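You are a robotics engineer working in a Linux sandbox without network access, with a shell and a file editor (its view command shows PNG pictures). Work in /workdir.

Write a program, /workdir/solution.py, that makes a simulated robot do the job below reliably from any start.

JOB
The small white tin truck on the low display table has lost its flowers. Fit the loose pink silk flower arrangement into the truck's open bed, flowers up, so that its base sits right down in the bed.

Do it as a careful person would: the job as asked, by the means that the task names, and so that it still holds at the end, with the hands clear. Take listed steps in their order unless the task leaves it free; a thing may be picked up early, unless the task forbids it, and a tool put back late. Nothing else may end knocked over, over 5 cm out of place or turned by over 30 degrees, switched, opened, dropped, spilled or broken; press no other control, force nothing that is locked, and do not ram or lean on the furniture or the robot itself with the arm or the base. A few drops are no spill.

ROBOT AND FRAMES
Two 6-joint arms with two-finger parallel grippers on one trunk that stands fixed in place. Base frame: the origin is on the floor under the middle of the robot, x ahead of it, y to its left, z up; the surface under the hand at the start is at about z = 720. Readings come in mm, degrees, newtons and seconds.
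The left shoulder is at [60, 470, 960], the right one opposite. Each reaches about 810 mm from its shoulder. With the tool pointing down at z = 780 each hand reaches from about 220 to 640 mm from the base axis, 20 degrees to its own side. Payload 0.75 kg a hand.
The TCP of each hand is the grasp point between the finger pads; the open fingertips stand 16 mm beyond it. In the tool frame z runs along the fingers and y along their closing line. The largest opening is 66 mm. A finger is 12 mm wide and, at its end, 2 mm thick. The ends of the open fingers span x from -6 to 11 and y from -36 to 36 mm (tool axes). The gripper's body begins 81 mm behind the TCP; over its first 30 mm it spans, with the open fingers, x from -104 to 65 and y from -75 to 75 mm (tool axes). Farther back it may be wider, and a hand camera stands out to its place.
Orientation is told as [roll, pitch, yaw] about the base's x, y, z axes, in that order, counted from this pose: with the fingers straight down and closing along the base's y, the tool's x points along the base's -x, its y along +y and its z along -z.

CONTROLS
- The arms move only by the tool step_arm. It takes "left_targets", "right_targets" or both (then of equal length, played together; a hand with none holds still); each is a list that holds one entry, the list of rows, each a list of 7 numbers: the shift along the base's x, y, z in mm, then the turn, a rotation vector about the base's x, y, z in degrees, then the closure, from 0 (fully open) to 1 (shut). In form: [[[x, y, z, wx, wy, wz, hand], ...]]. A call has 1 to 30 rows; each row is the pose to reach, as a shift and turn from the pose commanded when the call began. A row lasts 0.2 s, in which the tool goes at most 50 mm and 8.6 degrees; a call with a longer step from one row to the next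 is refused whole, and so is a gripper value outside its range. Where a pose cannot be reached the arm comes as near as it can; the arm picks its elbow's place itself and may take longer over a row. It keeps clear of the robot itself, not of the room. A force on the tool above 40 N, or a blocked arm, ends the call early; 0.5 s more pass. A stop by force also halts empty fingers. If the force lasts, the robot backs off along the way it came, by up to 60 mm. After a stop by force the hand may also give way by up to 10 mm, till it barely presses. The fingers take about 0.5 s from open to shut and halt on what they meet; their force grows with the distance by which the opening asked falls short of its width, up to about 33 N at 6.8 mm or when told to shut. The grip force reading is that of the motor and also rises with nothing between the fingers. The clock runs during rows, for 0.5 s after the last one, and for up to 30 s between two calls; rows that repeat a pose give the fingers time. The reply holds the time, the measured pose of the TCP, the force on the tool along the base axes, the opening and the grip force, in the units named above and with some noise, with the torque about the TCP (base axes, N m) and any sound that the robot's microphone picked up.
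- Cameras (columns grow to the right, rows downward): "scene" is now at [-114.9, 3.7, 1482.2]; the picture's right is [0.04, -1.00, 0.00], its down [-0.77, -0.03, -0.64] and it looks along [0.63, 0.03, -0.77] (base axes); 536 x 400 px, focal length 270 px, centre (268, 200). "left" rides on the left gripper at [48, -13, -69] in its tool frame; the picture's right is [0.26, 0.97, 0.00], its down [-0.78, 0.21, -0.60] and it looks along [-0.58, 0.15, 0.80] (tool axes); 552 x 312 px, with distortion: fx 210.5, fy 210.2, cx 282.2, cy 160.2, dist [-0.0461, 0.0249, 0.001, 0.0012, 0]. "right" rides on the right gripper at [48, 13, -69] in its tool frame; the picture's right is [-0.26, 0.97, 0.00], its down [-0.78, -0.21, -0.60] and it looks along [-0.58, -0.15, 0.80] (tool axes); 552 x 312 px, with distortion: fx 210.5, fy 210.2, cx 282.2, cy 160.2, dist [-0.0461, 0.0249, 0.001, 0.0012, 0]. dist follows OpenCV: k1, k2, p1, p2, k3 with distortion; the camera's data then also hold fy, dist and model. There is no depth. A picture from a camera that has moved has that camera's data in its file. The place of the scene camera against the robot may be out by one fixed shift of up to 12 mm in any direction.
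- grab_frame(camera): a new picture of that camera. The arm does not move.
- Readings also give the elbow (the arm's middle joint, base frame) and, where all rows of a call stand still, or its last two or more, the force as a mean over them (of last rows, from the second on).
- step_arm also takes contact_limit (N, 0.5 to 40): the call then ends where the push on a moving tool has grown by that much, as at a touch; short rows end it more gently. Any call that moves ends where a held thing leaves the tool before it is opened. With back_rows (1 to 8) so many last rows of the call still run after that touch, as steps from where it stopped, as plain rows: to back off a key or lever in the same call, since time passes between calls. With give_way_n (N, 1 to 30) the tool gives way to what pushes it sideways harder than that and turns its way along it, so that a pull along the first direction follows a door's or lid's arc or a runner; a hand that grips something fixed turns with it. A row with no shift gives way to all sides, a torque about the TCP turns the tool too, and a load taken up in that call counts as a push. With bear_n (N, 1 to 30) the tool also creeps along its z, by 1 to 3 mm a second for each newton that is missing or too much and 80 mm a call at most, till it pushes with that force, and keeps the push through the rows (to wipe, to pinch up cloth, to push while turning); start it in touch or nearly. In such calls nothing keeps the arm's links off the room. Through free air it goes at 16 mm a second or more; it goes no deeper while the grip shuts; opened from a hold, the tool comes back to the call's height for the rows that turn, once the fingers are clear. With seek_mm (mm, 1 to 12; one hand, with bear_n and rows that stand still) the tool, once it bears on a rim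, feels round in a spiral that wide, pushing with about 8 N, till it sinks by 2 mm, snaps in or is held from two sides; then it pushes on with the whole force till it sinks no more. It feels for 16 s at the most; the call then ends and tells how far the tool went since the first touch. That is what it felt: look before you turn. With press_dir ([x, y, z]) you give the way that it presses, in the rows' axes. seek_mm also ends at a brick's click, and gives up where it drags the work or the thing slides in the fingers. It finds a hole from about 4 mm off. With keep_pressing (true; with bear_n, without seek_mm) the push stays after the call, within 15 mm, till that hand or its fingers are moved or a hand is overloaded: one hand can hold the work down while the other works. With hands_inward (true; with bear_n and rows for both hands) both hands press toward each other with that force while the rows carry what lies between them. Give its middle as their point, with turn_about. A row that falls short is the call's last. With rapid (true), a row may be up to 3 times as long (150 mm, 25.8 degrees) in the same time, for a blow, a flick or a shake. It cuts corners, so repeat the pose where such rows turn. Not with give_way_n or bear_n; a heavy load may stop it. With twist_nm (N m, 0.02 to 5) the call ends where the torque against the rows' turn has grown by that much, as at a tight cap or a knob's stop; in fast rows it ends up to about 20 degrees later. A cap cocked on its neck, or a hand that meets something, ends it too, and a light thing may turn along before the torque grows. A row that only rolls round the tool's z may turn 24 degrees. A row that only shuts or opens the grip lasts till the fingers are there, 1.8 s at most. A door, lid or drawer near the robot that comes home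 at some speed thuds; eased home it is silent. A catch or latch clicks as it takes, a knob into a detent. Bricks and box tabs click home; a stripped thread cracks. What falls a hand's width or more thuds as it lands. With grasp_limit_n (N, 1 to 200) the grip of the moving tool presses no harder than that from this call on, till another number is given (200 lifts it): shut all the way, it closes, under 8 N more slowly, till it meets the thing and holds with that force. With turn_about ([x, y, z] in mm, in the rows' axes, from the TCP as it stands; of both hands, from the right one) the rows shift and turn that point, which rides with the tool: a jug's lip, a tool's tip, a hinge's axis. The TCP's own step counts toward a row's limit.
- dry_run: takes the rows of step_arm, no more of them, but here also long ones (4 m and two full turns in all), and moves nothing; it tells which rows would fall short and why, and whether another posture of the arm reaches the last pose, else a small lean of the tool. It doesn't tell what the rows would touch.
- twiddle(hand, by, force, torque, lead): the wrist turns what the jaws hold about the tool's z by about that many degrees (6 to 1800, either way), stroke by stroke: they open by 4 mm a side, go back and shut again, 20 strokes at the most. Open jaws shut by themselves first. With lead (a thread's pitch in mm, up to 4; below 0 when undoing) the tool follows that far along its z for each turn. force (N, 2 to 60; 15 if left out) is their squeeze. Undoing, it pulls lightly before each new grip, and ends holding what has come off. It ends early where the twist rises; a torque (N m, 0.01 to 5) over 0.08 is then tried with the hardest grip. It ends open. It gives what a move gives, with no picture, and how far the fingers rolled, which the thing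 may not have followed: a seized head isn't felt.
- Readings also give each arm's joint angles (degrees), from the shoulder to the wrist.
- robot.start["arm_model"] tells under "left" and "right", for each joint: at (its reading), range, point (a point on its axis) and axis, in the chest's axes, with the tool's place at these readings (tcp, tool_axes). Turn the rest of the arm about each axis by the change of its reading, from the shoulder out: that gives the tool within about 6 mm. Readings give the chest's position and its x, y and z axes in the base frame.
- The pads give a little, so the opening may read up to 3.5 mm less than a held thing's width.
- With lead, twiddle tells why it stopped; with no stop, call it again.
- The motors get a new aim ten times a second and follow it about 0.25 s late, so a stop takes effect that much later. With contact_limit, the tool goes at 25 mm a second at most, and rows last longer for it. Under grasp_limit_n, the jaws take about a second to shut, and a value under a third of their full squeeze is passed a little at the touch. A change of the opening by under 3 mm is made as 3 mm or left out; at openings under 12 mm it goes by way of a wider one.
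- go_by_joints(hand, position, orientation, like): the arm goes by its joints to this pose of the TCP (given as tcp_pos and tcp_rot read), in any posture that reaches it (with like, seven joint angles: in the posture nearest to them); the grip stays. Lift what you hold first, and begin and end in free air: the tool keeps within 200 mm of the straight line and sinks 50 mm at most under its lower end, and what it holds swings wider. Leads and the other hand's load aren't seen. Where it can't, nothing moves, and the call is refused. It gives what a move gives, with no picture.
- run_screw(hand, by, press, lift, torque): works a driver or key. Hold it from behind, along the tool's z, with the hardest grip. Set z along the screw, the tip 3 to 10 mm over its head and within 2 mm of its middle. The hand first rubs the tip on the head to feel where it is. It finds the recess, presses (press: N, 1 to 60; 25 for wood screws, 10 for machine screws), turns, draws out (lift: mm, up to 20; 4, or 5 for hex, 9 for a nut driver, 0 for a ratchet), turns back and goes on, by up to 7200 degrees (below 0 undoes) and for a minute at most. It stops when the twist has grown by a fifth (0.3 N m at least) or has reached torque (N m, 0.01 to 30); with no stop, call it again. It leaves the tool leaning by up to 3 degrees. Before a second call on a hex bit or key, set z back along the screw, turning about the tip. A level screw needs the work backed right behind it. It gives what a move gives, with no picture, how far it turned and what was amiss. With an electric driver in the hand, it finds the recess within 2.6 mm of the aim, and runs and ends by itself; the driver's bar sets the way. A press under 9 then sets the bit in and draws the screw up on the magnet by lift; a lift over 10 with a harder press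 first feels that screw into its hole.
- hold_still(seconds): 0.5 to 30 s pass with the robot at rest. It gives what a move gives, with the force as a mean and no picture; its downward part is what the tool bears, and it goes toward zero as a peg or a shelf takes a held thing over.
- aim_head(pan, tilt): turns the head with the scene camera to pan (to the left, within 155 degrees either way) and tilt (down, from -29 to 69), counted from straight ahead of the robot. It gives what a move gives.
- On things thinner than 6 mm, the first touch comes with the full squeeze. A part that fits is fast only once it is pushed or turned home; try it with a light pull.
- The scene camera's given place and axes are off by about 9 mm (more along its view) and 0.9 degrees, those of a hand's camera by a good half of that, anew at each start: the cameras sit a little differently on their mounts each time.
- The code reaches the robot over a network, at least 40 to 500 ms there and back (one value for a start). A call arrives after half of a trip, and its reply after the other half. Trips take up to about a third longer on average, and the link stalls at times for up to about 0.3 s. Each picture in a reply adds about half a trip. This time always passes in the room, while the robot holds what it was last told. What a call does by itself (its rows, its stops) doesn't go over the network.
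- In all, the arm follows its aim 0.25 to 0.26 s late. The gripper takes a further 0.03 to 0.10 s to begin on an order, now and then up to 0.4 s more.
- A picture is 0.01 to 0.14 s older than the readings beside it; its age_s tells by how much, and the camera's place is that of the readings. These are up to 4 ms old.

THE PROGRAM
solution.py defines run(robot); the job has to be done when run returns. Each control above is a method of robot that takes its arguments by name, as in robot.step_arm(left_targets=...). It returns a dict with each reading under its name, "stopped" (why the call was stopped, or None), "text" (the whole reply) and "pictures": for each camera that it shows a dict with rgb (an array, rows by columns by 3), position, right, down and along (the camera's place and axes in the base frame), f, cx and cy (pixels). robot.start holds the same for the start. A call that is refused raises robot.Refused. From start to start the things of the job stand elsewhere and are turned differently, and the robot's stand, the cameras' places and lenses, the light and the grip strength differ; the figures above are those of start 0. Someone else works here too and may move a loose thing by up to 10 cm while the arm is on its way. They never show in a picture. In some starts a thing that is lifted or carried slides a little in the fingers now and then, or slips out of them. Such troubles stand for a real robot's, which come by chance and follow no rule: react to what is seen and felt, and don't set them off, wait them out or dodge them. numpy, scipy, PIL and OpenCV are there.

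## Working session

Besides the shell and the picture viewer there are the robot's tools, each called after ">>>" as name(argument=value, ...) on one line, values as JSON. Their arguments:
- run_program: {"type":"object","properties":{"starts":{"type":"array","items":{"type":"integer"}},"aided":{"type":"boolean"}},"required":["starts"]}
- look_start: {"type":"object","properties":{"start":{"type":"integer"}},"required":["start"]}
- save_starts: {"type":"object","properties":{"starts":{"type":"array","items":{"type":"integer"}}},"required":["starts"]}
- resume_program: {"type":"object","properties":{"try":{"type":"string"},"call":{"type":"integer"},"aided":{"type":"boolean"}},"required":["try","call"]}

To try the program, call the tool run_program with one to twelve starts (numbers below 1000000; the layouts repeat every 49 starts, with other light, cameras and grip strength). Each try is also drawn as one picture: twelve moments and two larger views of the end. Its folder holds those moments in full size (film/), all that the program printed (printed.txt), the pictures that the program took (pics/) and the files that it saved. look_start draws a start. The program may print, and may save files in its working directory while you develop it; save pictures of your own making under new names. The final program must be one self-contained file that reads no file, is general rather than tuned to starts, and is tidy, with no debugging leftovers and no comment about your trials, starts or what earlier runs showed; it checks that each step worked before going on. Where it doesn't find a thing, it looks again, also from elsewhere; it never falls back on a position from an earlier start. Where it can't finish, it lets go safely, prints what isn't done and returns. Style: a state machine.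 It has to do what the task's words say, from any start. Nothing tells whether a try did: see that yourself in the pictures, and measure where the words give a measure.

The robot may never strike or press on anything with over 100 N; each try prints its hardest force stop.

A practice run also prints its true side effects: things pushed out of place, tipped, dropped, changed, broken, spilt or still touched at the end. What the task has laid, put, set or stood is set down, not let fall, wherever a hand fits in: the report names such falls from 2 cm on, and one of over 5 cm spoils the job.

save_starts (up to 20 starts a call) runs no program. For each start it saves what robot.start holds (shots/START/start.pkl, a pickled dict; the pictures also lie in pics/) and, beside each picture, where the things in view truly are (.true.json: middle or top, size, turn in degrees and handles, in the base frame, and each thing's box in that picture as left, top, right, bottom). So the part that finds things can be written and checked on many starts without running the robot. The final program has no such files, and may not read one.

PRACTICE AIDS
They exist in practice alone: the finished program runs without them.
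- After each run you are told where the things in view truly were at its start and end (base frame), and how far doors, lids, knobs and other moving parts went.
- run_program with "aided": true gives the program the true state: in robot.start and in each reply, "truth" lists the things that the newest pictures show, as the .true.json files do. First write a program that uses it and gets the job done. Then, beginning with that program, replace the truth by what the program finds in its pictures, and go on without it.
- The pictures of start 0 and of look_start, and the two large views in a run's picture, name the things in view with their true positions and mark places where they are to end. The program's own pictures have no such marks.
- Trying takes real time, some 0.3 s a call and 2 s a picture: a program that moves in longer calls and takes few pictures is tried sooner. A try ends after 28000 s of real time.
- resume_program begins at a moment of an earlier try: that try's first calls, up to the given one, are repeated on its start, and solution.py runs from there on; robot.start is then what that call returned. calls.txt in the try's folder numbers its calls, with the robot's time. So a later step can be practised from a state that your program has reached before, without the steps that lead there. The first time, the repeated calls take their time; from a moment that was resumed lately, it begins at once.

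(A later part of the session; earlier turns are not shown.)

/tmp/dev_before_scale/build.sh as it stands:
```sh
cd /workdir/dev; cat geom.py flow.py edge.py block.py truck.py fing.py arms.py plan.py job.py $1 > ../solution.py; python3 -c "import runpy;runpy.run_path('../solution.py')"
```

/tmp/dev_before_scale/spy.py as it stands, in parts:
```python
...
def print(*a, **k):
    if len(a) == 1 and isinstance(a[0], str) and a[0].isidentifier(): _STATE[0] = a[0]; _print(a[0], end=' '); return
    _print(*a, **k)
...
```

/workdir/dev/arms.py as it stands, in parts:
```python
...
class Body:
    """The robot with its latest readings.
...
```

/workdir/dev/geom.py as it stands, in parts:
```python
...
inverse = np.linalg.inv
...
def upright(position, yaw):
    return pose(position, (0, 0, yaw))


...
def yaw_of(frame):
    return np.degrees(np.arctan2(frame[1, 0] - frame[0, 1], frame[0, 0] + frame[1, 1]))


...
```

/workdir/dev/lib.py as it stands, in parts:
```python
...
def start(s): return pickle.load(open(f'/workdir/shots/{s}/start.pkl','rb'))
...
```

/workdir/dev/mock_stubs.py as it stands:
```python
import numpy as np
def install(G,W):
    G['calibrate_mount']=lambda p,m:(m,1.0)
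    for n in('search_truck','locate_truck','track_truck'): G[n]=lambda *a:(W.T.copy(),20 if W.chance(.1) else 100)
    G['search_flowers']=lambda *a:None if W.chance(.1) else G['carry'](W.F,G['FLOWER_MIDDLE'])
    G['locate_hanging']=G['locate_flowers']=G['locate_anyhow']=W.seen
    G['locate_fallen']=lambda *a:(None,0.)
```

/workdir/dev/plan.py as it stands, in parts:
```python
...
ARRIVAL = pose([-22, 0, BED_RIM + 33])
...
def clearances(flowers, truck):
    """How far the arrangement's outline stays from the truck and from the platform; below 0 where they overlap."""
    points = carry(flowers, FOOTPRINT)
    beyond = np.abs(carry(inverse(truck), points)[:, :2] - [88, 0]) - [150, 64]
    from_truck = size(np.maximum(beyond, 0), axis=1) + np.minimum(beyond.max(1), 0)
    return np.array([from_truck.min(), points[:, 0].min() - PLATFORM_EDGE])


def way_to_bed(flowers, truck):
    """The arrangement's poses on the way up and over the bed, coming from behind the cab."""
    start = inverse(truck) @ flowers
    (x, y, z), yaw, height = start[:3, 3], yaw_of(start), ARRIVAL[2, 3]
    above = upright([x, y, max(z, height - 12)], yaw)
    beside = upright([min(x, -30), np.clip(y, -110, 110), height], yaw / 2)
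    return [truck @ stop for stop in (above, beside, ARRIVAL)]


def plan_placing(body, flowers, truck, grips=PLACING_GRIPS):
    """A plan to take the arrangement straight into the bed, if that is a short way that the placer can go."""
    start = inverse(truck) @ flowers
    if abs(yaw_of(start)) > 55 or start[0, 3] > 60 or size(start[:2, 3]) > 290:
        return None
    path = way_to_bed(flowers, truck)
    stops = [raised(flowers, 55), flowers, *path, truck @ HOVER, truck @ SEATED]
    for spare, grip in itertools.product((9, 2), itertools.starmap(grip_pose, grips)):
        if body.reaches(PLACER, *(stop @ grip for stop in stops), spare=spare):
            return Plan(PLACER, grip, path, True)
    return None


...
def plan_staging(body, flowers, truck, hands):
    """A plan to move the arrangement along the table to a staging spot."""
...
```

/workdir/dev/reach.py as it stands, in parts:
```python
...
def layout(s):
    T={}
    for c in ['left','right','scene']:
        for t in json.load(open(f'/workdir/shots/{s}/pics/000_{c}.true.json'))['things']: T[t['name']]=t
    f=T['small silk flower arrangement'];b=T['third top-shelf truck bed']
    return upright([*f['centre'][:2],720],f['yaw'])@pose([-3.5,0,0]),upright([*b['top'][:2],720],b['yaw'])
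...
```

View /tmp/a.png

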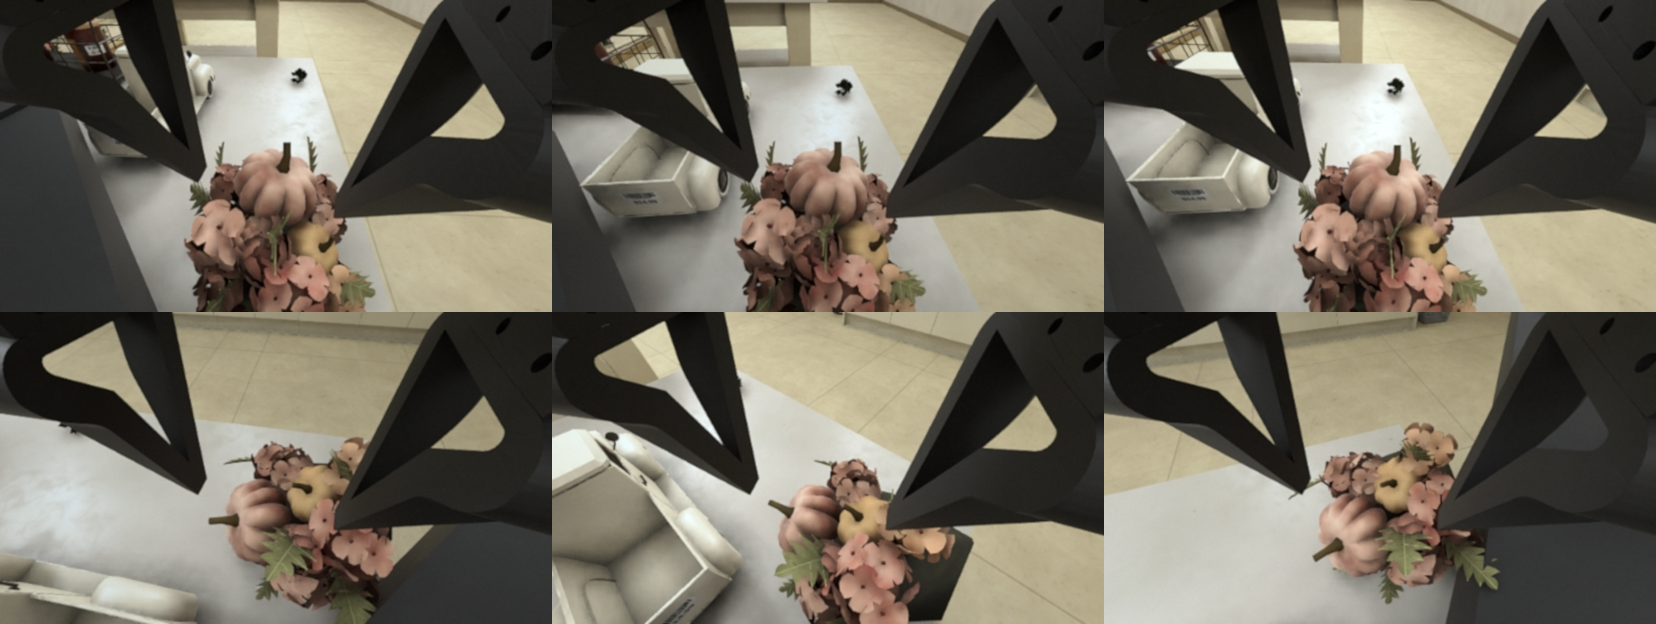

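```bash
cd /workdir; cat dev/arms.py; cat dev/summ.py; cat dev/tplan.py; cat dev/tcover.py; cat dev/spy.py
```

```text
# ---------------------------------------------------------------- the arms

HANDS = ("left", "right")
OTHER = dict(zip(HANDS, HANDS[::-1]))
OPEN, AJAR, SHUT = 0.0, 0.55, 1.0
SHOULDER = np.array([60.0, -470.0, 960.0])          # the right one; the left arm is reckoned as its mirror image
MIRROR = {"left": np.diag([1.0, -1, 1, 1]), "right": np.eye(4)}
UPPER_ARM, FOREARM, WRIST_TO_TCP, ELBOW_CRANK = 305.9, 300.0, 199.7, 11.23
JOINT_LOW, JOINT_HIGH = np.array([-100, -95, 24, -110, 12, -165]), np.array([120, 66, 165, 110, 120, 165])
JOINT_PLAY = np.array([0.16, 1.22, 0.6, 0.15, 0.3, 0.2])      # how far friction lets each joint trail its aim
DOWN = pose(turn=np.diag([-1.0, 1.0, -1.0]))
QUARTER = Rotation.from_euler("y", 90, degrees=True)


def pointing(position, heading, lean):
    """A tool pose whose fingers lean from straight down toward the heading, with the camera behind them."""
    return upright(position, heading) @ pose(turn=(0, -lean, 0)) @ DOWN


def joints_for(hand, tool):
    """The six joint angles that put the tool there; the arm is stretched where that is too far."""
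    tool = MIRROR[hand] @ tool @ MIRROR[hand]
    wrist = tool[:3, 3] - WRIST_TO_TCP * tool[:3, 2] - SHOULDER
    span = np.clip(size(wrist), 50, UPPER_ARM + FOREARM - 0.01)
    base = np.degrees(np.arctan2(wrist[1], wrist[0]))
    rise = np.degrees(np.arctan2(wrist[2], size(wrist[:2])))
    at_shoulder = np.degrees(np.arccos((UPPER_ARM ** 2 + span ** 2 - FOREARM ** 2) / (2 * UPPER_ARM * span)))
    at_elbow = np.degrees(np.arccos((UPPER_ARM ** 2 + FOREARM ** 2 - span ** 2) / (2 * UPPER_ARM * FOREARM)))
    shoulder, elbow = 90 - ELBOW_CRANK - rise - at_shoulder, 180 + ELBOW_CRANK - at_elbow
    forearm = Rotation.from_euler("ZY", [base, shoulder + elbow - 90], degrees=True)
    in_forearm = forearm.inv() * Rotation.from_matrix(tool[:3, :3]) * QUARTER.inv()
    return np.r_[base, shoulder, elbow, in_forearm.as_euler("XYX", degrees=True)]


def tool_at(hand, joints):
    base, shoulder, elbow = joints[:3]
    upper = Rotation.from_euler("ZY", [base, shoulder + ELBOW_CRANK - 90], degrees=True)
    forearm = Rotation.from_euler("ZY", [base, shoulder + elbow - 90], degrees=True)
    axes = (forearm * Rotation.from_euler("XYX", joints[3:], degrees=True) * QUARTER).as_matrix()
    position = SHOULDER + upper.apply([UPPER_ARM, 0, 0]) + forearm.apply([FOREARM, 0, 0]) + WRIST_TO_TCP * axes[:, 2]
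    return MIRROR[hand] @ pose(position, axes) @ MIRROR[hand]


def leeway(hand, tool):
    """By how many degrees the tightest joint stays inside its comfortable range; below 0 if out of reach."""
    joints = joints_for(hand, tool)
    return min((joints - JOINT_LOW).min(), (JOINT_HIGH - joints).min())


def route(hand, stops, speed, turn_rate):
    """Tool poses 0.2 s apart on straight lines through the stops, starting and ending gently."""
    joints = np.array([joints_for(hand, stop) for stop in stops])
    places = np.array([stop[:3, 3] for stop in stops])
    times = np.maximum(size(np.diff(places, axis=0), axis=1) / speed,
                       size(np.diff(joints[:, [0, 3, 4, 5]], axis=0), axis=1) / turn_rate)
    times = np.r_[0, np.cumsum(times + 1e-3)]
    share = np.linspace(0, 1, int(times[-1] / 0.2) + 3)[1:]
    moments = times[-1] * np.minimum(share * (0.6 + share * (2.05 - 1.65 * share)), 1)
    between = interp1d(times, np.c_[places, joints], axis=0)(moments)
    return [pose(row[:3], tool_at(hand, row[3:])[:3, :3]) for row in between]


def row_steps(start, goal):
    """Poses on the way to the goal, no farther apart than a row may step."""
    shift, turn = np.split(step_between(start, goal), 2)
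    count = int(max(size(shift) / 48, size(turn) / 8.2)) + 1
    return [pose(start[:3, 3] + share * shift, pose(turn=share * turn)[:3, :3] @ start[:3, :3])
            for share in np.arange(1, count + 1) / count]


class Body:
    """The robot with its latest readings.

    The hands truly stand some degrees off their readings, so tool poses here include what the pictures have shown
    of that bias. Moves are aimed from the measured pose and lead each joint by its play."""

    def __init__(self, robot):
        self.robot = robot
        self.reading = robot.start
        self.closure = dict.fromkeys(HANDS, OPEN)
        self.lead = {hand: np.zeros(6) for hand in HANDS}
        self.bias = {hand: np.eye(3) for hand in HANDS}
        self.mount, self.mount_trust = {}, {}
        for hand in HANDS:
            picture = robot.start["pictures"][hand]
            self.mount[hand], self.mount_trust[hand] = inverse(self.tool(hand)) @ View(picture).frame, 0.5
            self.check_mount(hand, picture)

    def check_mount(self, hand, picture):
        if self.mount_trust[hand] < 0.9 and self.closure[hand] == OPEN:
            mount, trust = calibrate_mount(picture, self.mount[hand])
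            if trust > self.mount_trust[hand]:
                self.mount[hand], self.mount_trust[hand] = mount, trust

    def tool_read(self, hand):
        turn = Rotation.from_euler("xyz", self.reading[hand + "_tcp_rot"], degrees=True)
        return pose(self.reading[hand + "_tcp_pos"], turn.as_matrix()) @ DOWN

    def tool(self, hand):
        return turned(self.tool_read(hand), self.bias[hand])

    def gap(self, hand):
        return self.reading[hand + "_finger_gap"]

    def reaches(self, hand, *tools, spare=2):
        return all(leeway(hand, turned(tool, self.bias[hand].T)) >= spare for tool in tools)

    def look(self, camera):
        picture = self.robot.grab_frame(camera=camera)["pictures"][camera]
        if camera not in HANDS:
            return View(picture)
        self.check_mount(camera, picture)
        return View(picture, self.tool(camera) @ self.mount[camera])

    def learn_bias(self, hand, seen, yaw=None):
        """Take up the bias shown by a thing that stands level (at that yaw); gives the thing's corrected pose."""
        turn = upright(np.zeros(3), yaw_of(seen) if yaw is None else yaw)[:3, :3] @ seen[:3, :3].T
        self.bias[hand] = turn @ self.bias[hand]
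        tcp = self.tool(hand)[:3, 3]
        return pose(tcp, turn) @ shifted(seen, -tcp)

    def send(self, rows):
        targets = {hand + "_targets": [[[*map(float, row), self.closure[hand]] for row in rows[hand]]] for hand in rows}
        self.reading = self.robot.step_arm(**targets)
        return not self.reading["stopped"]

    def set_fingers(self, hand, closure):
        self.closure[hand] = closure
        self.send({hand: np.zeros((2, 6))})

    def aims_through(self, hand, goals, speed, turn_rate):
        """The poses to aim at row by row, from the present one on, and the joints' angles and leads in the end."""
        stops = [self.tool_read(hand)] + [turned(goal, self.bias[hand].T) for goal in goals]
        joints, lead = joints_for(hand, stops[0]), self.lead[hand]
        aims = [tool_at(hand, joints + lead)]
        for tool in route(hand, stops, speed, turn_rate):
            joints, before = joints_for(hand, tool), joints
            lead = np.clip(lead + 8 * (joints - before), -JOINT_PLAY, JOINT_PLAY)
            aims += row_steps(aims[-1], tool_at(hand, joints + lead))
        return aims, joints, lead

    def move(self, paths, speed=160, turn_rate=36, touching=False):
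        """Take each of these hands through its list of tool poses; False if something stopped the arms.

        What a joint falls short is made up for by the next move, unless the hand is meant to be touching."""
        plans = {hand: self.aims_through(hand, goals, speed, turn_rate) for hand, goals in paths.items()}
        count = max(len(aims) for aims, _, _ in plans.values())
        for first in range(0, count - 1, 30):
            rows = slice(first, min(first + 31, count))
            parts = {hand: (aims + aims[-1:] * count)[rows] for hand, (aims, _, _) in plans.items()}
            if not self.send({hand: [step_between(part[0], aim) for aim in part[1:]] for hand, part in parts.items()}):
                self.lead.update({hand: np.zeros(6) for hand in paths})
                return False
        for hand, (_, joints, lead) in plans.items():
            short = joints - joints_for(hand, self.tool_read(hand))
            if not touching:
                short = np.clip(lead + short, -JOINT_PLAY, JOINT_PLAY) - lead
            self.lead[hand] = lead + np.where(short * lead < 0, 0.3 * short, short)
        return True

    def settle(self, hand, goal):
        """Go slowly to this pose, and again while the hand comes to rest beside it; False if it doesn't get there."""
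        for tolerance in (2, 3, 3.5, 4.5):
            self.move({hand: [goal]}, speed=40, turn_rate=12)
            error = size(step_between(self.tool(hand), goal))
            if not tolerance < error < 14:
                break
        return error < 6
"""One line per start: the states and what the wedge tries did."""
import sys,re,glob,pickle
for d in sorted(glob.glob('/workdir/runs/%s_*'%sys.argv[1]),key=lambda d:int(d.split('start')[1])):
    t=open(d+'/trace.txt').read(); out=[]
    ab=dict(survey='S',sight_truck='T',look='l',choose='',approach='a',grasp='g',stage='st',lift='^',carry_over='',align='A',enter='E',tip_in='t',lean='n',wedge='W',lower='LOW',inspect='I',press='P',recover='REC',finish='OK')
    for m in re.finditer(r'\n([a-z_]+)@(\d+)(.*?)(?=\n[a-z_]+@|\Z)',t,re.S):
        n,body=m.group(1),m.group(3); x=ab.get(n,n)
        six=re.findall(r'\[(\S+) (\S+) (\S+) (\S+) (\S+) (\S+)\] RL',body); looks=len(re.findall(r'#\d+[lrs]',body))
        if n=='grasp': x+=''.join(re.findall(r'gap (\S+)',body))
        if n in('look','approach','survey','align','lean') and looks>1: x+='%d'%looks
        if n in('wedge','lower','inspect','press') and six: x+='%d(%.0f/%.0f/%.0f)'%(len(six),float(six[-1][2]),float(six[-1][3]),float(six[-1][4]))
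        if 'STOP' in body: x+='!' if 'left the tool' in body else '!F'
        if 'UNSEEN' in body: x+='?'
        if x: out.append(x)
    B=re.findall(r'B\[(\d+) (-?\d+) (?:751 )?(-?\d+)\]',t)
    print(d.split('start')[1],' '.join(out),'B',B[0] and tuple(int(b)-int(a) for a,b in zip(B[0],B[-1])) if B else '')
import sys; sys.path.insert(0,'/workdir/dev')
from lib import *
class R: start=start(0)
b=Body(R); seen=set()
el=lambda h,*T:min(joints_for(h,t)[2] for t in T)
for s in range(49):
    F,T=layout(s); t0=time.time(); S=F
    p=plan_placing(b,F,T) or plan_staging(b,F,T,('right','left')); msg=''
    if p and not p.into_bed:
        S=p.path[-1]; r=inverse(T)@S; msg='st %s %d,%d e%d -> %s %d'%(p.hand[0],yaw_of(p.grip@DOWN),tilt_of(p.grip@DOWN),el(p.hand,F@p.grip,S@p.grip),r[:2,3].round(),yaw_of(r)); p=plan_placing(b,S,T)
    w=p and list(watch_places(b,T,[T@x@p.grip for x in (ARRIVAL,SEATED)]))
    print(s,T[:2,3].round(),msg,p and 'lean %d e%d,%d'%(round(tilt_of(p.grip@DOWN)),el('left',S@p.grip,raised(S,55)@p.grip),el('left',*[x@p.grip for x in p.path+[T@HOVER,T@SEATED]])),w and len(w),'%.0fs'%(time.time()-t0))
import sys; sys.path.insert(0,'/workdir/dev')
from lib import *
from multiprocessing import Pool
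class R: start=start(0)
b=Body(R)
def one(s):
    F0,T=layout(s); out=[]
    for r,a in itertools.product((65,100),(-40,-10,20,50,90)):
        F=shifted(F0,[r*np.cos(np.radians(a)),r*np.sin(np.radians(a)),0])
        if clearances(F,T)[0]<-10: continue
        t0=time.time()
        picks=[(h[0],g) for h in HANDS for g in GRIPS if b.reaches(h,F@grip_pose(*g),raised(F,55)@grip_pose(*g))]
        p=plan_placing(b,F,T) or plan_staging(b,F,T,('right','left')) or plan_placing(b,F,T,[FAR_GRIP])
        out.append((s,r,a,p is not None,len(picks),F[:2,3].round(),round(yaw_of(F)),round(clearances(F,T)[0]),round(time.time()-t0)))
    return out
if __name__=='__main__':
    with Pool(2) as P: res=sum(P.map(one,range(49),1),[])
    print(len(res),sum(not r[3] for r in res),'slowest',max(r[-1] for r in res))
    for r in res:
        if not r[3]: print(*r)


import pickle as _pickle, time as _time, functools as _ft
_run = run
_LOG = []; _STATE = ['']; _JOB = []; _OUT = []
_TRACE = None
_MOVES = []
def _say(*a): print(*a, end=' ', file=_TRACE, flush=True)
def _f(x, n=1): return '[' + ' '.join(('%.' + str(n) + 'f') % v for v in x) + ']'
def _six(F): return step_between(np.eye(4), F)
def _tr(truth):
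    out = {}
    for t in truth or []:
        if 'flower arr' in t['name']: out['F'] = t
        if t['name'].endswith('truck bed'): out['B'] = t
        if t['name'] == 'small tin truck': out['T'] = t
    return out
class _Robot:
    def __init__(s, r):
        s.r = r; s.start = dict(r.start); s.Refused = r.Refused
        if not all(h in (s.start.get('pictures') or {}) for h in HANDS):
            s.start = dict(r.hold_still(seconds=0.5)); s.start['pictures'] = {h: r.grab_frame(camera=h)['pictures'][h] for h in HANDS}
        s.last = s.start
    def __getattr__(s, name):
        def call(**kw):
            s.last = getattr(s.r, name)(**kw)
            if s.last.get('stopped'): _say('[STOP: %s]' % s.last['stopped'][:90])
            return s.last
        return call
_look = Body.look
def _spy_look(self, camera):
    v = _look(self, camera); r = self.robot.last; t = _tr(r.get('truth')); j = _JOB[-1]
    snap = dict(hand=j.hand, truck=j.truck, truck_for=dict(j.truck_for), flowers=j.flowers, grip=j.grip, spot=j.spot,
                tools={h: j.body.tool(h) for h in HANDS}, bias=dict(j.body.bias), mount=dict(j.body.mount))
    _LOG.append(dict(tag=_STATE[0], cam=camera, pic=r['pictures'][camera], frame=v.frame, truth=t, job=snap, time=self.reading.get('time_s'),
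                     read={k: x for k, x in self.reading.items() if k not in ('pictures', 'text', 'arm_model', 'truth')}))
    _say('#%d%s' % (len(_LOG) - 1, camera[0]))
    return v
Body.look = _spy_look
def _truth():
    t = _LOG[-1]['truth']
    if 'F' not in t: return ''
    f = t['F']
    if 'B' not in t: return 'true %s y%d t%d' % (_f(f['centre'], 0), f['yaw'], f['tilt'])
    B = t['B']
    return 'true %s y%d t%d B%s' % (_f(carry(inverse(upright([*B['top'][:2], 720], B['yaw'])), f['centre']) - [3, 0, 73], 0), f['yaw'] - B['yaw'], f['tilt'], _f([*B['top'], B['yaw']], 0))
_init = Job.__init__
def _spy_init(self, robot): _init(self, robot); _JOB.append(self)
Job.__init__ = _spy_init
def _wrap_state(name):
    fn = getattr(Job, name)
    @_ft.wraps(fn)
    def w(self):
        _STATE[0] = name; _say('\n%s@%.0f' % (name, self.body.reading.get('time_s', 0)))
        nxt = fn(self)
        if name == 'choose': p = self.plan; _say(p.hand, p.into_bed, round(yaw_of(p.grip @ DOWN)), round(tilt_of(p.grip @ DOWN)))
        if name in ('look', 'approach', 'survey'): _say(_truth())
        if name in ('lift', 'carry_over'): _say('gap', self.body.gap(self.hand))
        return nxt
    setattr(Job, name, w)
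for _n in [n for n in vars(Job) if not n.startswith('_')][[n for n in vars(Job) if not n.startswith('_')].index('survey'):]: _wrap_state(_n)
def _wrap_score(name, tag):
    fn = globals()[name]
    def w(*a, **k):
        r = fn(*a, **k); _say('%s%.0f' % (tag, r[1]) if tag == 'T' else '%s%.1f' % (tag, r[1])); return r
    globals()[name] = w
for _n, _t in (('track_truck', 'T'), ('locate_hanging', 'H'), ('locate_flowers', 'F'), ('locate_fallen', 'D')): _wrap_score(_n, _t)
_wb = Job.watch_bed
def _spy_wb(self, *expected):
    try: _wb(self, *expected)
    except Lost:
        _say('UNSEEN', _truth(), 'g%.1f' % self.body.gap(PLACER)); raise
    t = _LOG[-1]['truth']; _LOG[-1]['seen'] = self.seen
    _say(_f(_six(self.seen)), 'RL' + _f(side_heights(self.seen), 0))
    if 'F' in t and 'B' in t:
        B = t['B']; c = carry(inverse(upright([*B['top'][:2], 720], B['yaw'])), t['F']['centre'])
        _say('true', _f(c - self.seen[:3, :3] @ [2.9, -.2, 73], 0), 'B' + _f([*B['top'][:2], B['yaw']], 0))
    _say('g%.1f' % self.body.gap(PLACER), '\n   ')
_ng = Job.nudge
def _spy_ng(self, *stops):
    _say('>%.0f,%.0f,%.1f' % stops[-1][:3]); _ng(self, *stops)
Job.nudge = _spy_ng
Job.watch_bed = _spy_wb
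_sf = Body.set_fingers
def _spy_sf(self, hand, closure):
    if closure == AJAR: _say('g%.1f>' % self.gap(hand))
    _sf(self, hand, closure)
    if closure == SHUT: _say('gap %.1f' % self.gap(hand))
Body.set_fingers = _spy_sf
_mv = Body.move
def _spy_mv(self, paths, **k):
    before = {h: (self.tool_read(h), self.lead[h].copy(), self.reading[h + '_ft_force']) for h in paths}
    ok = _mv(self, paths, **k)
    for h in paths:
        _MOVES.append(dict(state=_STATE[0], hand=h, start=before[h][0], lead0=before[h][1], goals=[turned(g, self.bias[h].T) for g in paths[h]], end=self.tool_read(h), lead1=self.lead[h].copy(), ok=ok,
                           f0=before[h][2], f1=self.reading[h + '_ft_force'], gap=self.gap(h), k=k, time=self.reading['time_s']))
        if _STATE[0] in _FINE and h == PLACER: _say('e' + _f(step_between(paths[h][-1], self.tool(h))[:3], 0), 'fz%.0f' % self.reading[h + '_ft_force'][2])
    return ok
_FINE = ('align', 'enter', 'tip_in', 'lean', 'wedge', 'lower', 'press')
Body.move = _spy_mv
def run(robot):
    global _TRACE
    _TRACE = open('trace.txt', 'w')
    np.set_printoptions(suppress=True, linewidth=200)
    try: _run(_Robot(robot))
    finally: _pickle.dump(_LOG, open('log.pkl', 'wb')); _pickle.dump(_MOVES, open('moves.pkl', 'wb')); print(' '.join('%s%d' % (k, v) for k, v in _JOB[-1].visits.items() if v > (2 if k in ('look', 'choose', 'approach', 'grasp', 'inspect') else 0 if k in ('recover', 'finish') else 1)) if _JOB else '')
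```

```bash
cd /workdir/dev; cat > tplat.py <<'E'
import sys; sys.path.insert(0,'/workdir/dev')
from lib import *
from multiprocessing import Pool
class R: start=start(0)
b=Body(R)
def one(s):
    F,T=layout(s); S=F
    p=plan_placing(b,F,T) or plan_staging(b,F,T,('right','left'))
    if p and not p.into_bed:
        S=p.path[-1]; p=plan_placing(b,S,T)
    if not p: return s,None
    r=inverse(T)@S
    return s,T[:2,3].round(),round(yaw_of(T)),r[:2,3].round(),round(yaw_of(r)),[round(clearances(x,T)[1]) for x in p.path],[x[:2,3].round() for x in p.path]
if __name__=='__main__':
    with Pool(2) as P:
        for r in P.map(one,range(49),1):
            if r[1] is None or min(r[5])<30: print(*r)
E
python3 tplat.py; cat ../runs/057_start145/trace.txt | cut -c1-250
```

```text
47 [260. 401.] 45 [-183. -218.] 6 [14, -63, -27] [array([285., 117.]), array([208., 194.]), array([244., 385.])]

survey@0 #0s #1s true [-183 -218 0] y6 t0 B[260 401 751 45] 
sight_truck@7 #2r #3l 
look@31 #4l F9.7 true [-183 -218 0] y6 t0 B[260 401 751 45] 
choose@37 left True -19 10 
approach@43 #5l H12.5 true [-183 -218 0] y6 t0 B[260 401 751 45] 
grasp@48 gap 8.4 
lift@56 [STOP: stopped in row 3 (left hand): the held thing left the tool; the commanded pose is now the ] 
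recover@58 g0.0> 
survey@63 #6s true [-195 -217 0] y7 t0 B[260 401 751 45] 
sight_truck@68 #7r #8l #9l 
look@98 #10l F8.2 true [-195 -217 0] y7 t0 B[260 401 751 45] 
choose@106 left False -19 10 
approach@106 #11l H11.6 true [-195 -217 0] y7 t0 B[260 401 751 45] 
grasp@112 gap 8.4 
stage@121 [STOP: stopped in row 7 (left hand): the held thing left the tool; the commanded pose is now the ] 
recover@124 g0.0> 
survey@129 #12s true [-107 -186 0] y-1 t0 B[260 401 751 45] 
sight_truck@133 #13r #14l 
look@151 #15l F11.1 true [-107 -186 0] y-1 t0 B[260 401 751 45] 
choose@157 left True -19 10 
approach@163 #16l H13.0 true [-107 -186 0] y-1 t0 B[260 401 751 45] 
grasp@167 gap 21.7 g21.7> 
approach@180 #17l H11.9 true [-108 -190 0] y2 t0 B[260 401 751 45] 
grasp@182 gap 8.2 
lift@190 gap 8.2 
carry_over@192 [STOP: stopped in row 6 (left hand): the held thing left the tool; the commanded pose is now the ] 
recover@194 g0.0> 
survey@200 #18s true [-139 -143 14] y-28 t65 B[260 401 751 45] 
sight_truck@204 #19r #20l #21l 
look@234 #22l F4.6 #23l F3.6 #24l F4.7 D3.9 D14.3 D5.8 true [-139 -143 14] y-28 t65 B[260 401 751 45] 
survey@250 #25s true [-139 -143 14] y-28 t65 B[260 401 751 45] 
sight_truck@257 #26r #27l 
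look@275 #28l F4.5 #29l F4.7 #30l F4.6 D2.4 D14.6 D-7.5 true [-139 -143 14] y-28 t65 B[260 401 751 45] 
survey@290 #31s true [-139 -143 14] y-28 t65 B[260 401 751 45] 
sight_truck@297 #32r #33l 
look@315 #34l F4.4 #35l F3.9 #36l F4.0 D5.7 D13.1 D15.1 true [-139 -143 14] y-28 t65 B[260 401 751 45] 
survey@330 #37s true [-139 -143 14] y-28 t65 B[260 401 751 45] 
sight_truck@338 #38r #39l 
look@355 #40l F3.6 #41l F4.7 #42l F4.8 D6.3 D12.4 D12.3 true [-139 -143 14] y-28 t65 B[260 401 751 45] 
survey@370 #43s true [-139 -143 14] y-28 t65 B[260 401 751 45] 
sight_truck@378 #44r #45l 
look@397 #46l F3.7 #47l F4.0 #48l F3.9 D3.2 D15.9 D10.8 true [-138 -144 14] y-28 t65 B[260 401 751 45] 
survey@411 #49s true [-138 -144 14] y-28 t65 B[260 401 751 45] 
sight_truck@419 #50r #51l #52l 
look@450 #53l F3.8 #54l F4.0 #55l F4.8 D3.4 D12.4 D11.0 true [-138 -144 14] y-28 t65 B[260 401 751 45] 
survey@467 #56s true [-138 -144 14] y-28 t65 B[260 401 751 45] 
sight_truck@479 #57r #58l 
look@497 #59l F4.2 #60l F4.0 #61l F4.3 D1.9 D14.5 D10.9 true [-138 -144 14] y-27 t65 B[260 401 751 45] 
survey@512 #62s true [-138 -144 14] y-27 t65 B[260 401 751 45] 
sight_truck@523 #63r #64l 
look@541 #65l F3.8 #66l F4.5 #67l F4.0 D4.9 D-0.7 D-3.4 true [-138 -144 14] y-27 t65 B[260 401 751 45] 
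survey@556 #68s true [-138 -144 14] y-27 t65 B[260 401 751 45] 
sight_truck@564 #69r #70l 
look@582 #71l F5.2 #72l F4.0 #73l F4.4 D5.4 D0.0 D13.3 true [-138 -144 14] y-27 t65 B[260 401 751 45] 
survey@596 #74s true [-138 -144 14] y-27 t65 B[260 401 751 45] 
sight_truck@604 #75r #76l #77l 
look@633 #78l F4.2 #79l F3.9 #80l F4.0 D2.8 D14.8 D7.7 true [-138 -144 14] y-27 t65 B[260 401 751 45] 
survey@649 #81s true [-138 -144 14] y-27 t65 B[260 401 751 45] 
sight_truck@656 #82r #83l #84l 
look@685 #85l F4.5 #86l F3.9 #87l F4.1 D1.2 D11.1 D11.4 true [-138 -144 14] y-27 t65 B[260 401 751 45] 
```

```bash
cd /workdir/dev; python3 tplan.py > /tmp/plan_before.txt & 
cd /workdir/dev; wait; sed -i 's/beside = upright(\[min(x, -30), np.clip(y, -110, 110), height\], yaw \/ 2)/beside = upright([np.clip(x, -85, -30), np.clip(y, -110, 110), height], yaw \/ 2)/' plan.py; grep -n "beside = " plan.py; cat lib.py | head -20; sh build.sh spy.py; python3 tplat.py; python3 tplan.py > /tmp/plan_after.txt; diff <(sed 's/ [0-9]*s$//' /tmp/plan_before.txt) <(sed 's/ [0-9]*s$//' /tmp/plan_after.txt)
```

```text
86:    beside = upright([np.clip(x, -85, -30), np.clip(y, -110, 110), height], yaw / 2)
from reach import *
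for f in ('flow','edge','fing','truck','arms','plan','block','job'): exec(open(f'/workdir/dev/{f}.py').read())
import time
def start(s): return pickle.load(open(f'/workdir/shots/{s}/start.pkl','rb'))
def readT(r,h): return pose(r[h+'_tcp_pos'],Rot.from_euler('xyz',r[h+'_tcp_rot'],degrees=True).as_matrix())@DOWN
def draw(v,E,F,s=2,half=(130,85),mid=(70,0,65),flip=True):
    i,px,nm=E.seen(v,F); fo,ok=snap(v,E.kinds[i],px,nm,1.5)
    c=v.project(carry(F,mid)); o=np.round(c-half).astype(int)
    im=cv2.warpAffine(v.rgb,np.array([[s,0,-o[0]*s],[0,s,-o[1]*s]],float),(2*half[0]*s,2*half[1]*s),flags=cv2.INTER_CUBIC).clip(0,255).astype(np.uint8)
    for p,f,k in zip(px,fo,ok):
        cv2.circle(im,tuple(((p-o)*s*16).astype(int).tolist()),16,(0,160,0) if k and size(f-p)<.6 else (255,0,0),-1,16,4)
    return im[::-1,::-1].copy() if flip else im
def log(d): return pickle.load(open(f'/workdir/runs/{d}/log.pkl','rb'))
def vw(l): return View(l['pic'],l['frame'])
def six(F): return step_between(np.eye(4),F)
def trel(l):
    t=l['truth']
    if 'F' not in t or 'B' not in t: return None
    return np.r_[carry(inverse(upright([*t['B']['top'][:2],720],t['B']['yaw'])),t['F']['centre'])-[2.9,-.2,73],t['F']['yaw']-t['B']['yaw'],t['F']['tilt']]
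def frel(R): return np.r_[carry(R,[2.9,-.2,73])-[2.9,-.2,73],yaw_of(R),tilt_of(R)]
47 [260. 401.] 45 [-183. -218.] 6 [14, 6, -27] [array([285., 117.]), array([278., 263.]), array([244., 385.])]
11c11
< 10 [467.   0.] st r 161,0 e97 -> [-140. -140.] -45 lean 20 e44,33 5
---
> 10 [467.   0.] st r 161,0 e97 -> [-140. -140.] -45 lean 26 e57,40 5
15c15
< 14 [467.   0.] st r 161,0 e90 -> [-140. -140.] -45 lean 20 e44,33 5
---
> 14 [467.   0.] st r 161,0 e90 -> [-140. -140.] -45 lean 26 e57,40 5
27c27
< 26 [467.   0.] st r 161,0 e90 -> [-140. -140.] -45 lean 20 e44,33 5
---
> 26 [467.   0.] st r 161,0 e90 -> [-140. -140.] -45 lean 26 e57,40 5
35c35
< 34 [467.   0.] st r -19,9 e93 -> [-140. -140.] -45 lean 20 e44,33 5
---
> 34 [467.   0.] st r -19,9 e93 -> [-140. -140.] -45 lean 26 e57,40 5
45c45
< 44 [467.   0.] st r 161,0 e97 -> [-140. -140.] -45 lean 20 e44,33 5
---
> 44 [467.   0.] st r 161,0 e97 -> [-140. -140.] -45 lean 26 e57,40 5
```

```bash
cd /workdir/dev; python3 - <<'E'
s=open('plan.py').read()
old=s[s.index('def way_to_bed'):s.index('def plan_placing')]
new='''def way_to_bed(flowers, truck):
    """The arrangement's poses on the way up and over the bed, coming from behind the cab and past the platform."""
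    start = inverse(truck) @ flowers
    (x, y, z), yaw, height = start[:3, 3], yaw_of(start), ARRIVAL[2, 3]
    above = truck @ upright([x, y, max(z, height - 12)], yaw)
    beside = truck @ upright([min(x, -30), np.clip(y, -110, 110), height], yaw / 2)
    beside[0, 3] += max(15 - clearances(beside, truck)[1], 0)
    return [above, beside, truck @ ARRIVAL]


'''
open('plan.py','w').write(s.replace(old,new))
E
sh build.sh spy.py; python3 tplat.py; python3 tplan.py > /tmp/plan_after.txt; diff <(sed 's/ [0-9]*s$//' /tmp/plan_before.txt) <(sed 's/ [0-9]*s$//' /tmp/plan_after.txt); python3 mock.py 0 10 47 | tail -5
```

```text
47 [260. 401.] 45 [-183. -218.] 6 [14, 15, -27] [array([285., 117.]), array([286., 194.]), array([244., 385.])]
Not done: the flowers don't sit in the truck's bed, because the truck wasn't found
Not done: the flowers don't sit in the truck's bed, because the truck wasn't found
Not done: the flowers don't sit in the truck's bed, because the truck wasn't found
Not done: the flowers don't sit in the truck's bed, because the truck wasn't found
{'survey': 10}
```

```bash
cd /workdir/dev; head -30 mock.py; python3 mock.py 0 10 1 | tail -3
```

```text
"""Smoke test of the state machine on a toy world (no pictures)."""
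import sys,runpy,random,traceback,pickle; sys.path.insert(0,'/workdir/dev')
import numpy as np
from reach import layout
src=''.join(open(f'/workdir/dev/{f}.py').read() for f in 'geom flow edge block truck fing arms plan job'.split())
G={}; exec(compile(src,'sol','exec'),G); globals().update({k:v for k,v in G.items() if k[0]!='_'})
JOINT_PLAY*=0.01
START=pickle.load(open('/workdir/shots/0/start.pkl','rb'))
class World:
    class Refused(Exception): pass
    def __init__(s,seed,trouble):
        s.rng=np.random.default_rng(seed); s.F,s.T=layout(seed%49); s.start=START; s.p=trouble; s.held=None; s.wedge=False
        s.tool={h:pose(START[h+'_tcp_pos'],Rotation.from_euler('xyz',START[h+'_tcp_rot'],degrees=True).as_matrix())@DOWN for h in HANDS}; s.gap=dict(left=66,right=66); s.n=0
    def chance(s,p): return s.rng.random()<p*s.p
    def drop(s):
        s.held=None; R=inverse(s.T)@s.F
        if size(R[:2,3])<30: s.F=s.T@(pose([0,0,R[2,3]]) if s.wedge else pose([0,-2,68],(-9,-4,0)))
        else: s.F=upright([*s.F[:2,3],720],yaw_of(s.F))
    def reply(s,stopped=None):
        r=dict(stopped=stopped,pictures=START['pictures'],time_s=s.n)
        for h in HANDS:
            r[h+'_tcp_pos']=s.tool[h][:3,3].copy(); r[h+'_tcp_rot']=Rotation.from_matrix((s.tool[h]@DOWN)[:3,:3]).as_euler('xyz',degrees=True); r[h+'_finger_gap']=s.gap[h]; r[h+'_ft_force']=[0,0,0]
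        return r
    def step_arm(s,**k):
        s.n+=1; stop=None
        for h in HANDS:
            if h+'_targets' not in k: continue
            rows=np.array(k[h+'_targets'][0]); assert 1<=len(rows)<=30
            d=np.diff(np.r_[np.zeros((1,7)),rows],axis=0); assert size(d[:,:3],axis=1).max()<=50 and size(d[:,3:6],axis=1).max()<=8.9,d
            r=rows[-1]; T=s.tool[h]; s.tool[h]=pose(T[:3,3]+r[:3],pose(turn=r[3:6])[:3,:3]@T[:3,:3])
{'survey': 11, 'sight_truck': 11, 'look': 30, 'choose': 30, 'approach': 32, 'grasp': 32, 'stage': 10, 'lift': 12, 'carry_over': 10, 'align': 10, 'enter': 12, 'tip_in': 12, 'lean': 11, 'wedge': 11, 'lower': 10, 'inspect': 20, 'finish': 10, 'recover': 3, 'press': 8}
```

>>> run_program(starts=[96,194], aided=true)

```text
start 96: the program ran to its end; ended at 119 s after 62 calls; force stops 0; side effects: none; picture: runs/058_start96/film.png
truly, at the start (base frame, mm): small silk flower arrangement middle [287.0, 120.0, 793.0], turned 51.0 degrees; third top-shelf truck bed top [260.0, 401.0, 751.0], turned 45.0 degrees; small tin truck middle [322.0, 463.0, 804.0], turned 45.0 degrees; third top-shelf truck rear wheels middle [253.0, 395.0, 747.0], turned to 0.0 degrees (shut 0.0, open 360.0); boxwood sprig middle [653.0, 403.0, 740.0], turned 45.0 degrees; jar candle middle [286.0, 823.0, 1004.0], turned -47.0 degrees
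truly, at the end (base frame, mm): small silk flower arrangement middle [260.0, 414.0, 825.0], turned 43.0 degrees; small tin truck middle [323.0, 473.0, 804.0], turned 43.0 degrees; third top-shelf truck rear wheels middle [252.0, 406.0, 747.0], turned to 20.4 degrees (shut 0.0, open 360.0); third top-shelf truck front wheels middle [388.0, 535.0, 747.0], turned to 25.6 degrees (shut 0.0, open 360.0)
truly, parts that move: third top-shelf truck rear wheels turns from 0 (shut) to 360 (open) degrees: 0 at the start, 0 to 21.6 on the way, 20.4 at the end; third top-shelf truck front wheels turns from 0 (shut) to 360 (open) degrees: 0 at the start, 0 to 26.4 on the way, 25.6 at the end
finish1

start 194: the program ran to its end; ended at 360 s after 179 calls; force stops 2, the hardest at 40 N; side effects: none; picture: runs/058_start194/film.png
truly, at the start (base frame, mm): small silk flower arrangement middle [287.0, 120.0, 793.0], turned 51.0 degrees; third top-shelf truck bed top [260.0, 401.0, 751.0], turned 45.0 degrees; small tin truck middle [322.0, 463.0, 804.0], turned 45.0 degrees; boxwood sprig middle [653.0, 403.0, 740.0], turned 45.0 degrees
truly, at the end (base frame, mm): small silk flower arrangement middle [253.0, 404.0, 860.0], turned 45.0 degrees; small tin truck middle [323.0, 464.0, 804.0], turned 45.0 degrees
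truly, parts that move: third top-shelf truck rear wheels turns from 0 (shut) to 360 (open) degrees: 0 at the start, 0 to 3.8 on the way, 3.1 at the end; third top-shelf truck front wheels turns from 0 (shut) to 360 (open) degrees: 0 at the start, 0 to 4.2 on the way, 3.4 at the end
Not done: the flowers don't sit in the truck's bed, because the truck wasn't found
survey5 sight_truck4 look4 choose4 approach8 grasp8 lift4 carry_over3 recover3 align2 enter2
```

```bash
cd /workdir; cat runs/058_start194/trace.txt | cut -c1-260
```

```text
survey@0 #0s #1s true [-183 -218 0] y6 t0 B[260 401 751 45] 
sight_truck@9 #2r #3l 
look@31 #4l F12.1 true [-183 -218 0] y6 t0 B[260 401 751 45] 
choose@38 left True -19 10 
approach@43 #5l H11.8 true [-183 -218 0] y6 t0 B[260 401 751 45] 
grasp@48 gap 21.3 g21.3> 
approach@58 #6l H13.2 true [-185 -221 0] y8 t0 B[260 401 751 45] 
grasp@59 gap 21.4 g21.4> 
approach@70 #7l H11.8 true [-185 -224 0] y10 t0 B[260 401 751 45] 
grasp@72 gap 7.0 
lift@79 g6.9> gap 65.9 
approach@86 #8l H15.4 true [-180 -218 0] y8 t0 B[260 401 751 45] 
grasp@87 gap 8.5 
lift@94 gap 8.3 
carry_over@95 [STOP: stopped in row 5 (left hand): the held thing left the tool; the commanded pose is now the ] 
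recover@97 g0.0> 
survey@101 #9s true [-223 -243 0] y9 t0 B[260 401 751 45] 
sight_truck@106 #10r #11l 
look@122 #12l F10.5 true [-223 -243 0] y9 t0 B[260 401 751 45] 
choose@129 left False -19 10 
approach@129 #13l H9.9 true [-223 -243 0] y9 t0 B[260 401 751 45] 
grasp@135 gap 8.3 
stage@142 g8.3> 
look@149 #14l F12.4 true [-48 -184 0] y0 t0 B[260 401 751 45] 
choose@153 left True -19 10 
approach@157 #15l H12.2 true [-48 -184 0] y0 t0 B[260 401 751 45] 
grasp@161 gap 8.3 
lift@166 gap 8.2 
carry_over@167 gap 8.2 
align@170 #16r T78 H7.1 [-10.7 -4.0 126.2 -2.0 0.4 1.0] RL[128 125] true [-11 -3 126] B[260 401 45] g8.2 
    e[0 -0 -2] fz7 #17r T90 H7.8 [-0.1 -0.2 97.1 1.3 0.1 0.0] RL[96 98] true [1 1 96] B[260 401 45] g8.2 
    
enter@176 >-2,81,-1.5 e[-1 1 -1] fz6 #18r T86 H6.1 #19r T100 H5.5 #20r T68 H5.0 #21r T54 H6.3 UNSEEN true [1 4 78] y1 t2 B[260 401 751 45] g8.2 
recover@189 g8.2> 
survey@206 #22s true [-51 -185 0] y2 t0 B[260 401 751 45] 
sight_truck@210 #23r #24l 
look@226 #25l F12.0 true [-51 -185 0] y2 t0 B[260 401 751 45] 
choose@233 left True -19 10 
approach@238 #26l H11.1 true [-51 -185 0] y2 t0 B[260 401 751 45] 
grasp@241 gap 21.4 g21.4> 
approach@253 #27l H12.5 true [-50 -180 0] y1 t0 B[260 401 751 45] 
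grasp@254 gap 8.3 
lift@259 gap 8.3 
carry_over@261 gap 8.3 
align@264 #28r T86 H7.8 [-13.1 -5.7 124.8 -1.4 0.1 -0.6] RL[126 124] true [-13 -6 125] B[260 401 45] g8.3 
    e[1 1 -2] fz6 #29r T82 H7.8 [1.0 1.0 97.5 2.2 0.1 -0.5] RL[96 99] true [1 3 96] B[260 401 45] g8.3 
    e[0 -0 4] fz4 #30r T74 H6.5 #31r T87 H7.0 [2.9 -4.3 100.1 -3.2 0.1 -0.7] RL[102 98] true [2 -5 101] B[260 401 45] g8.3 
    e[1 -2 -2] fz-6 #32r T85 H4.6 #33r T71 H6.5 [STOP: stopped in row 3 (right hand): the force on the tool passed its limit at 40 N (the reading] #34r T64 H7.7 [-1.4 -2.7 100.1 1.8 0.3 1.1] RL[99 101] true [-2 -2 99] B[260 401 45] g8.2 
    
enter@282 >-2,81,-1.5 e[-2 3 -4] fz7 #35r T75 H5.3 #36r T83 H6.6 [-0.1 0.6 75.2 -1.7 0.2 0.5] RL[76 74] true [1 2 75] B[260 401 45] g8.2 
    
tip_in@290 >-6,73,-4.3 e[-1 -0 3] fz3 #37r T75 H6.5 #38r T96 H4.9 #39r T74 H5.0 [STOP: stopped in row 3 (right hand): the force on the tool passed its limit at 40 N (the reading] #40r T70 H4.9 UNSEEN true [-0 3 75] y1 t4 B[261 401 751 45] g8.3 
recover@301 g8.3> 
survey@307 #41s true [253 404 860] y45 t10 
sight_truck@312 #42r #43r #44l 
survey@332 #45s #46s #47s #48s #49l #50r 
```

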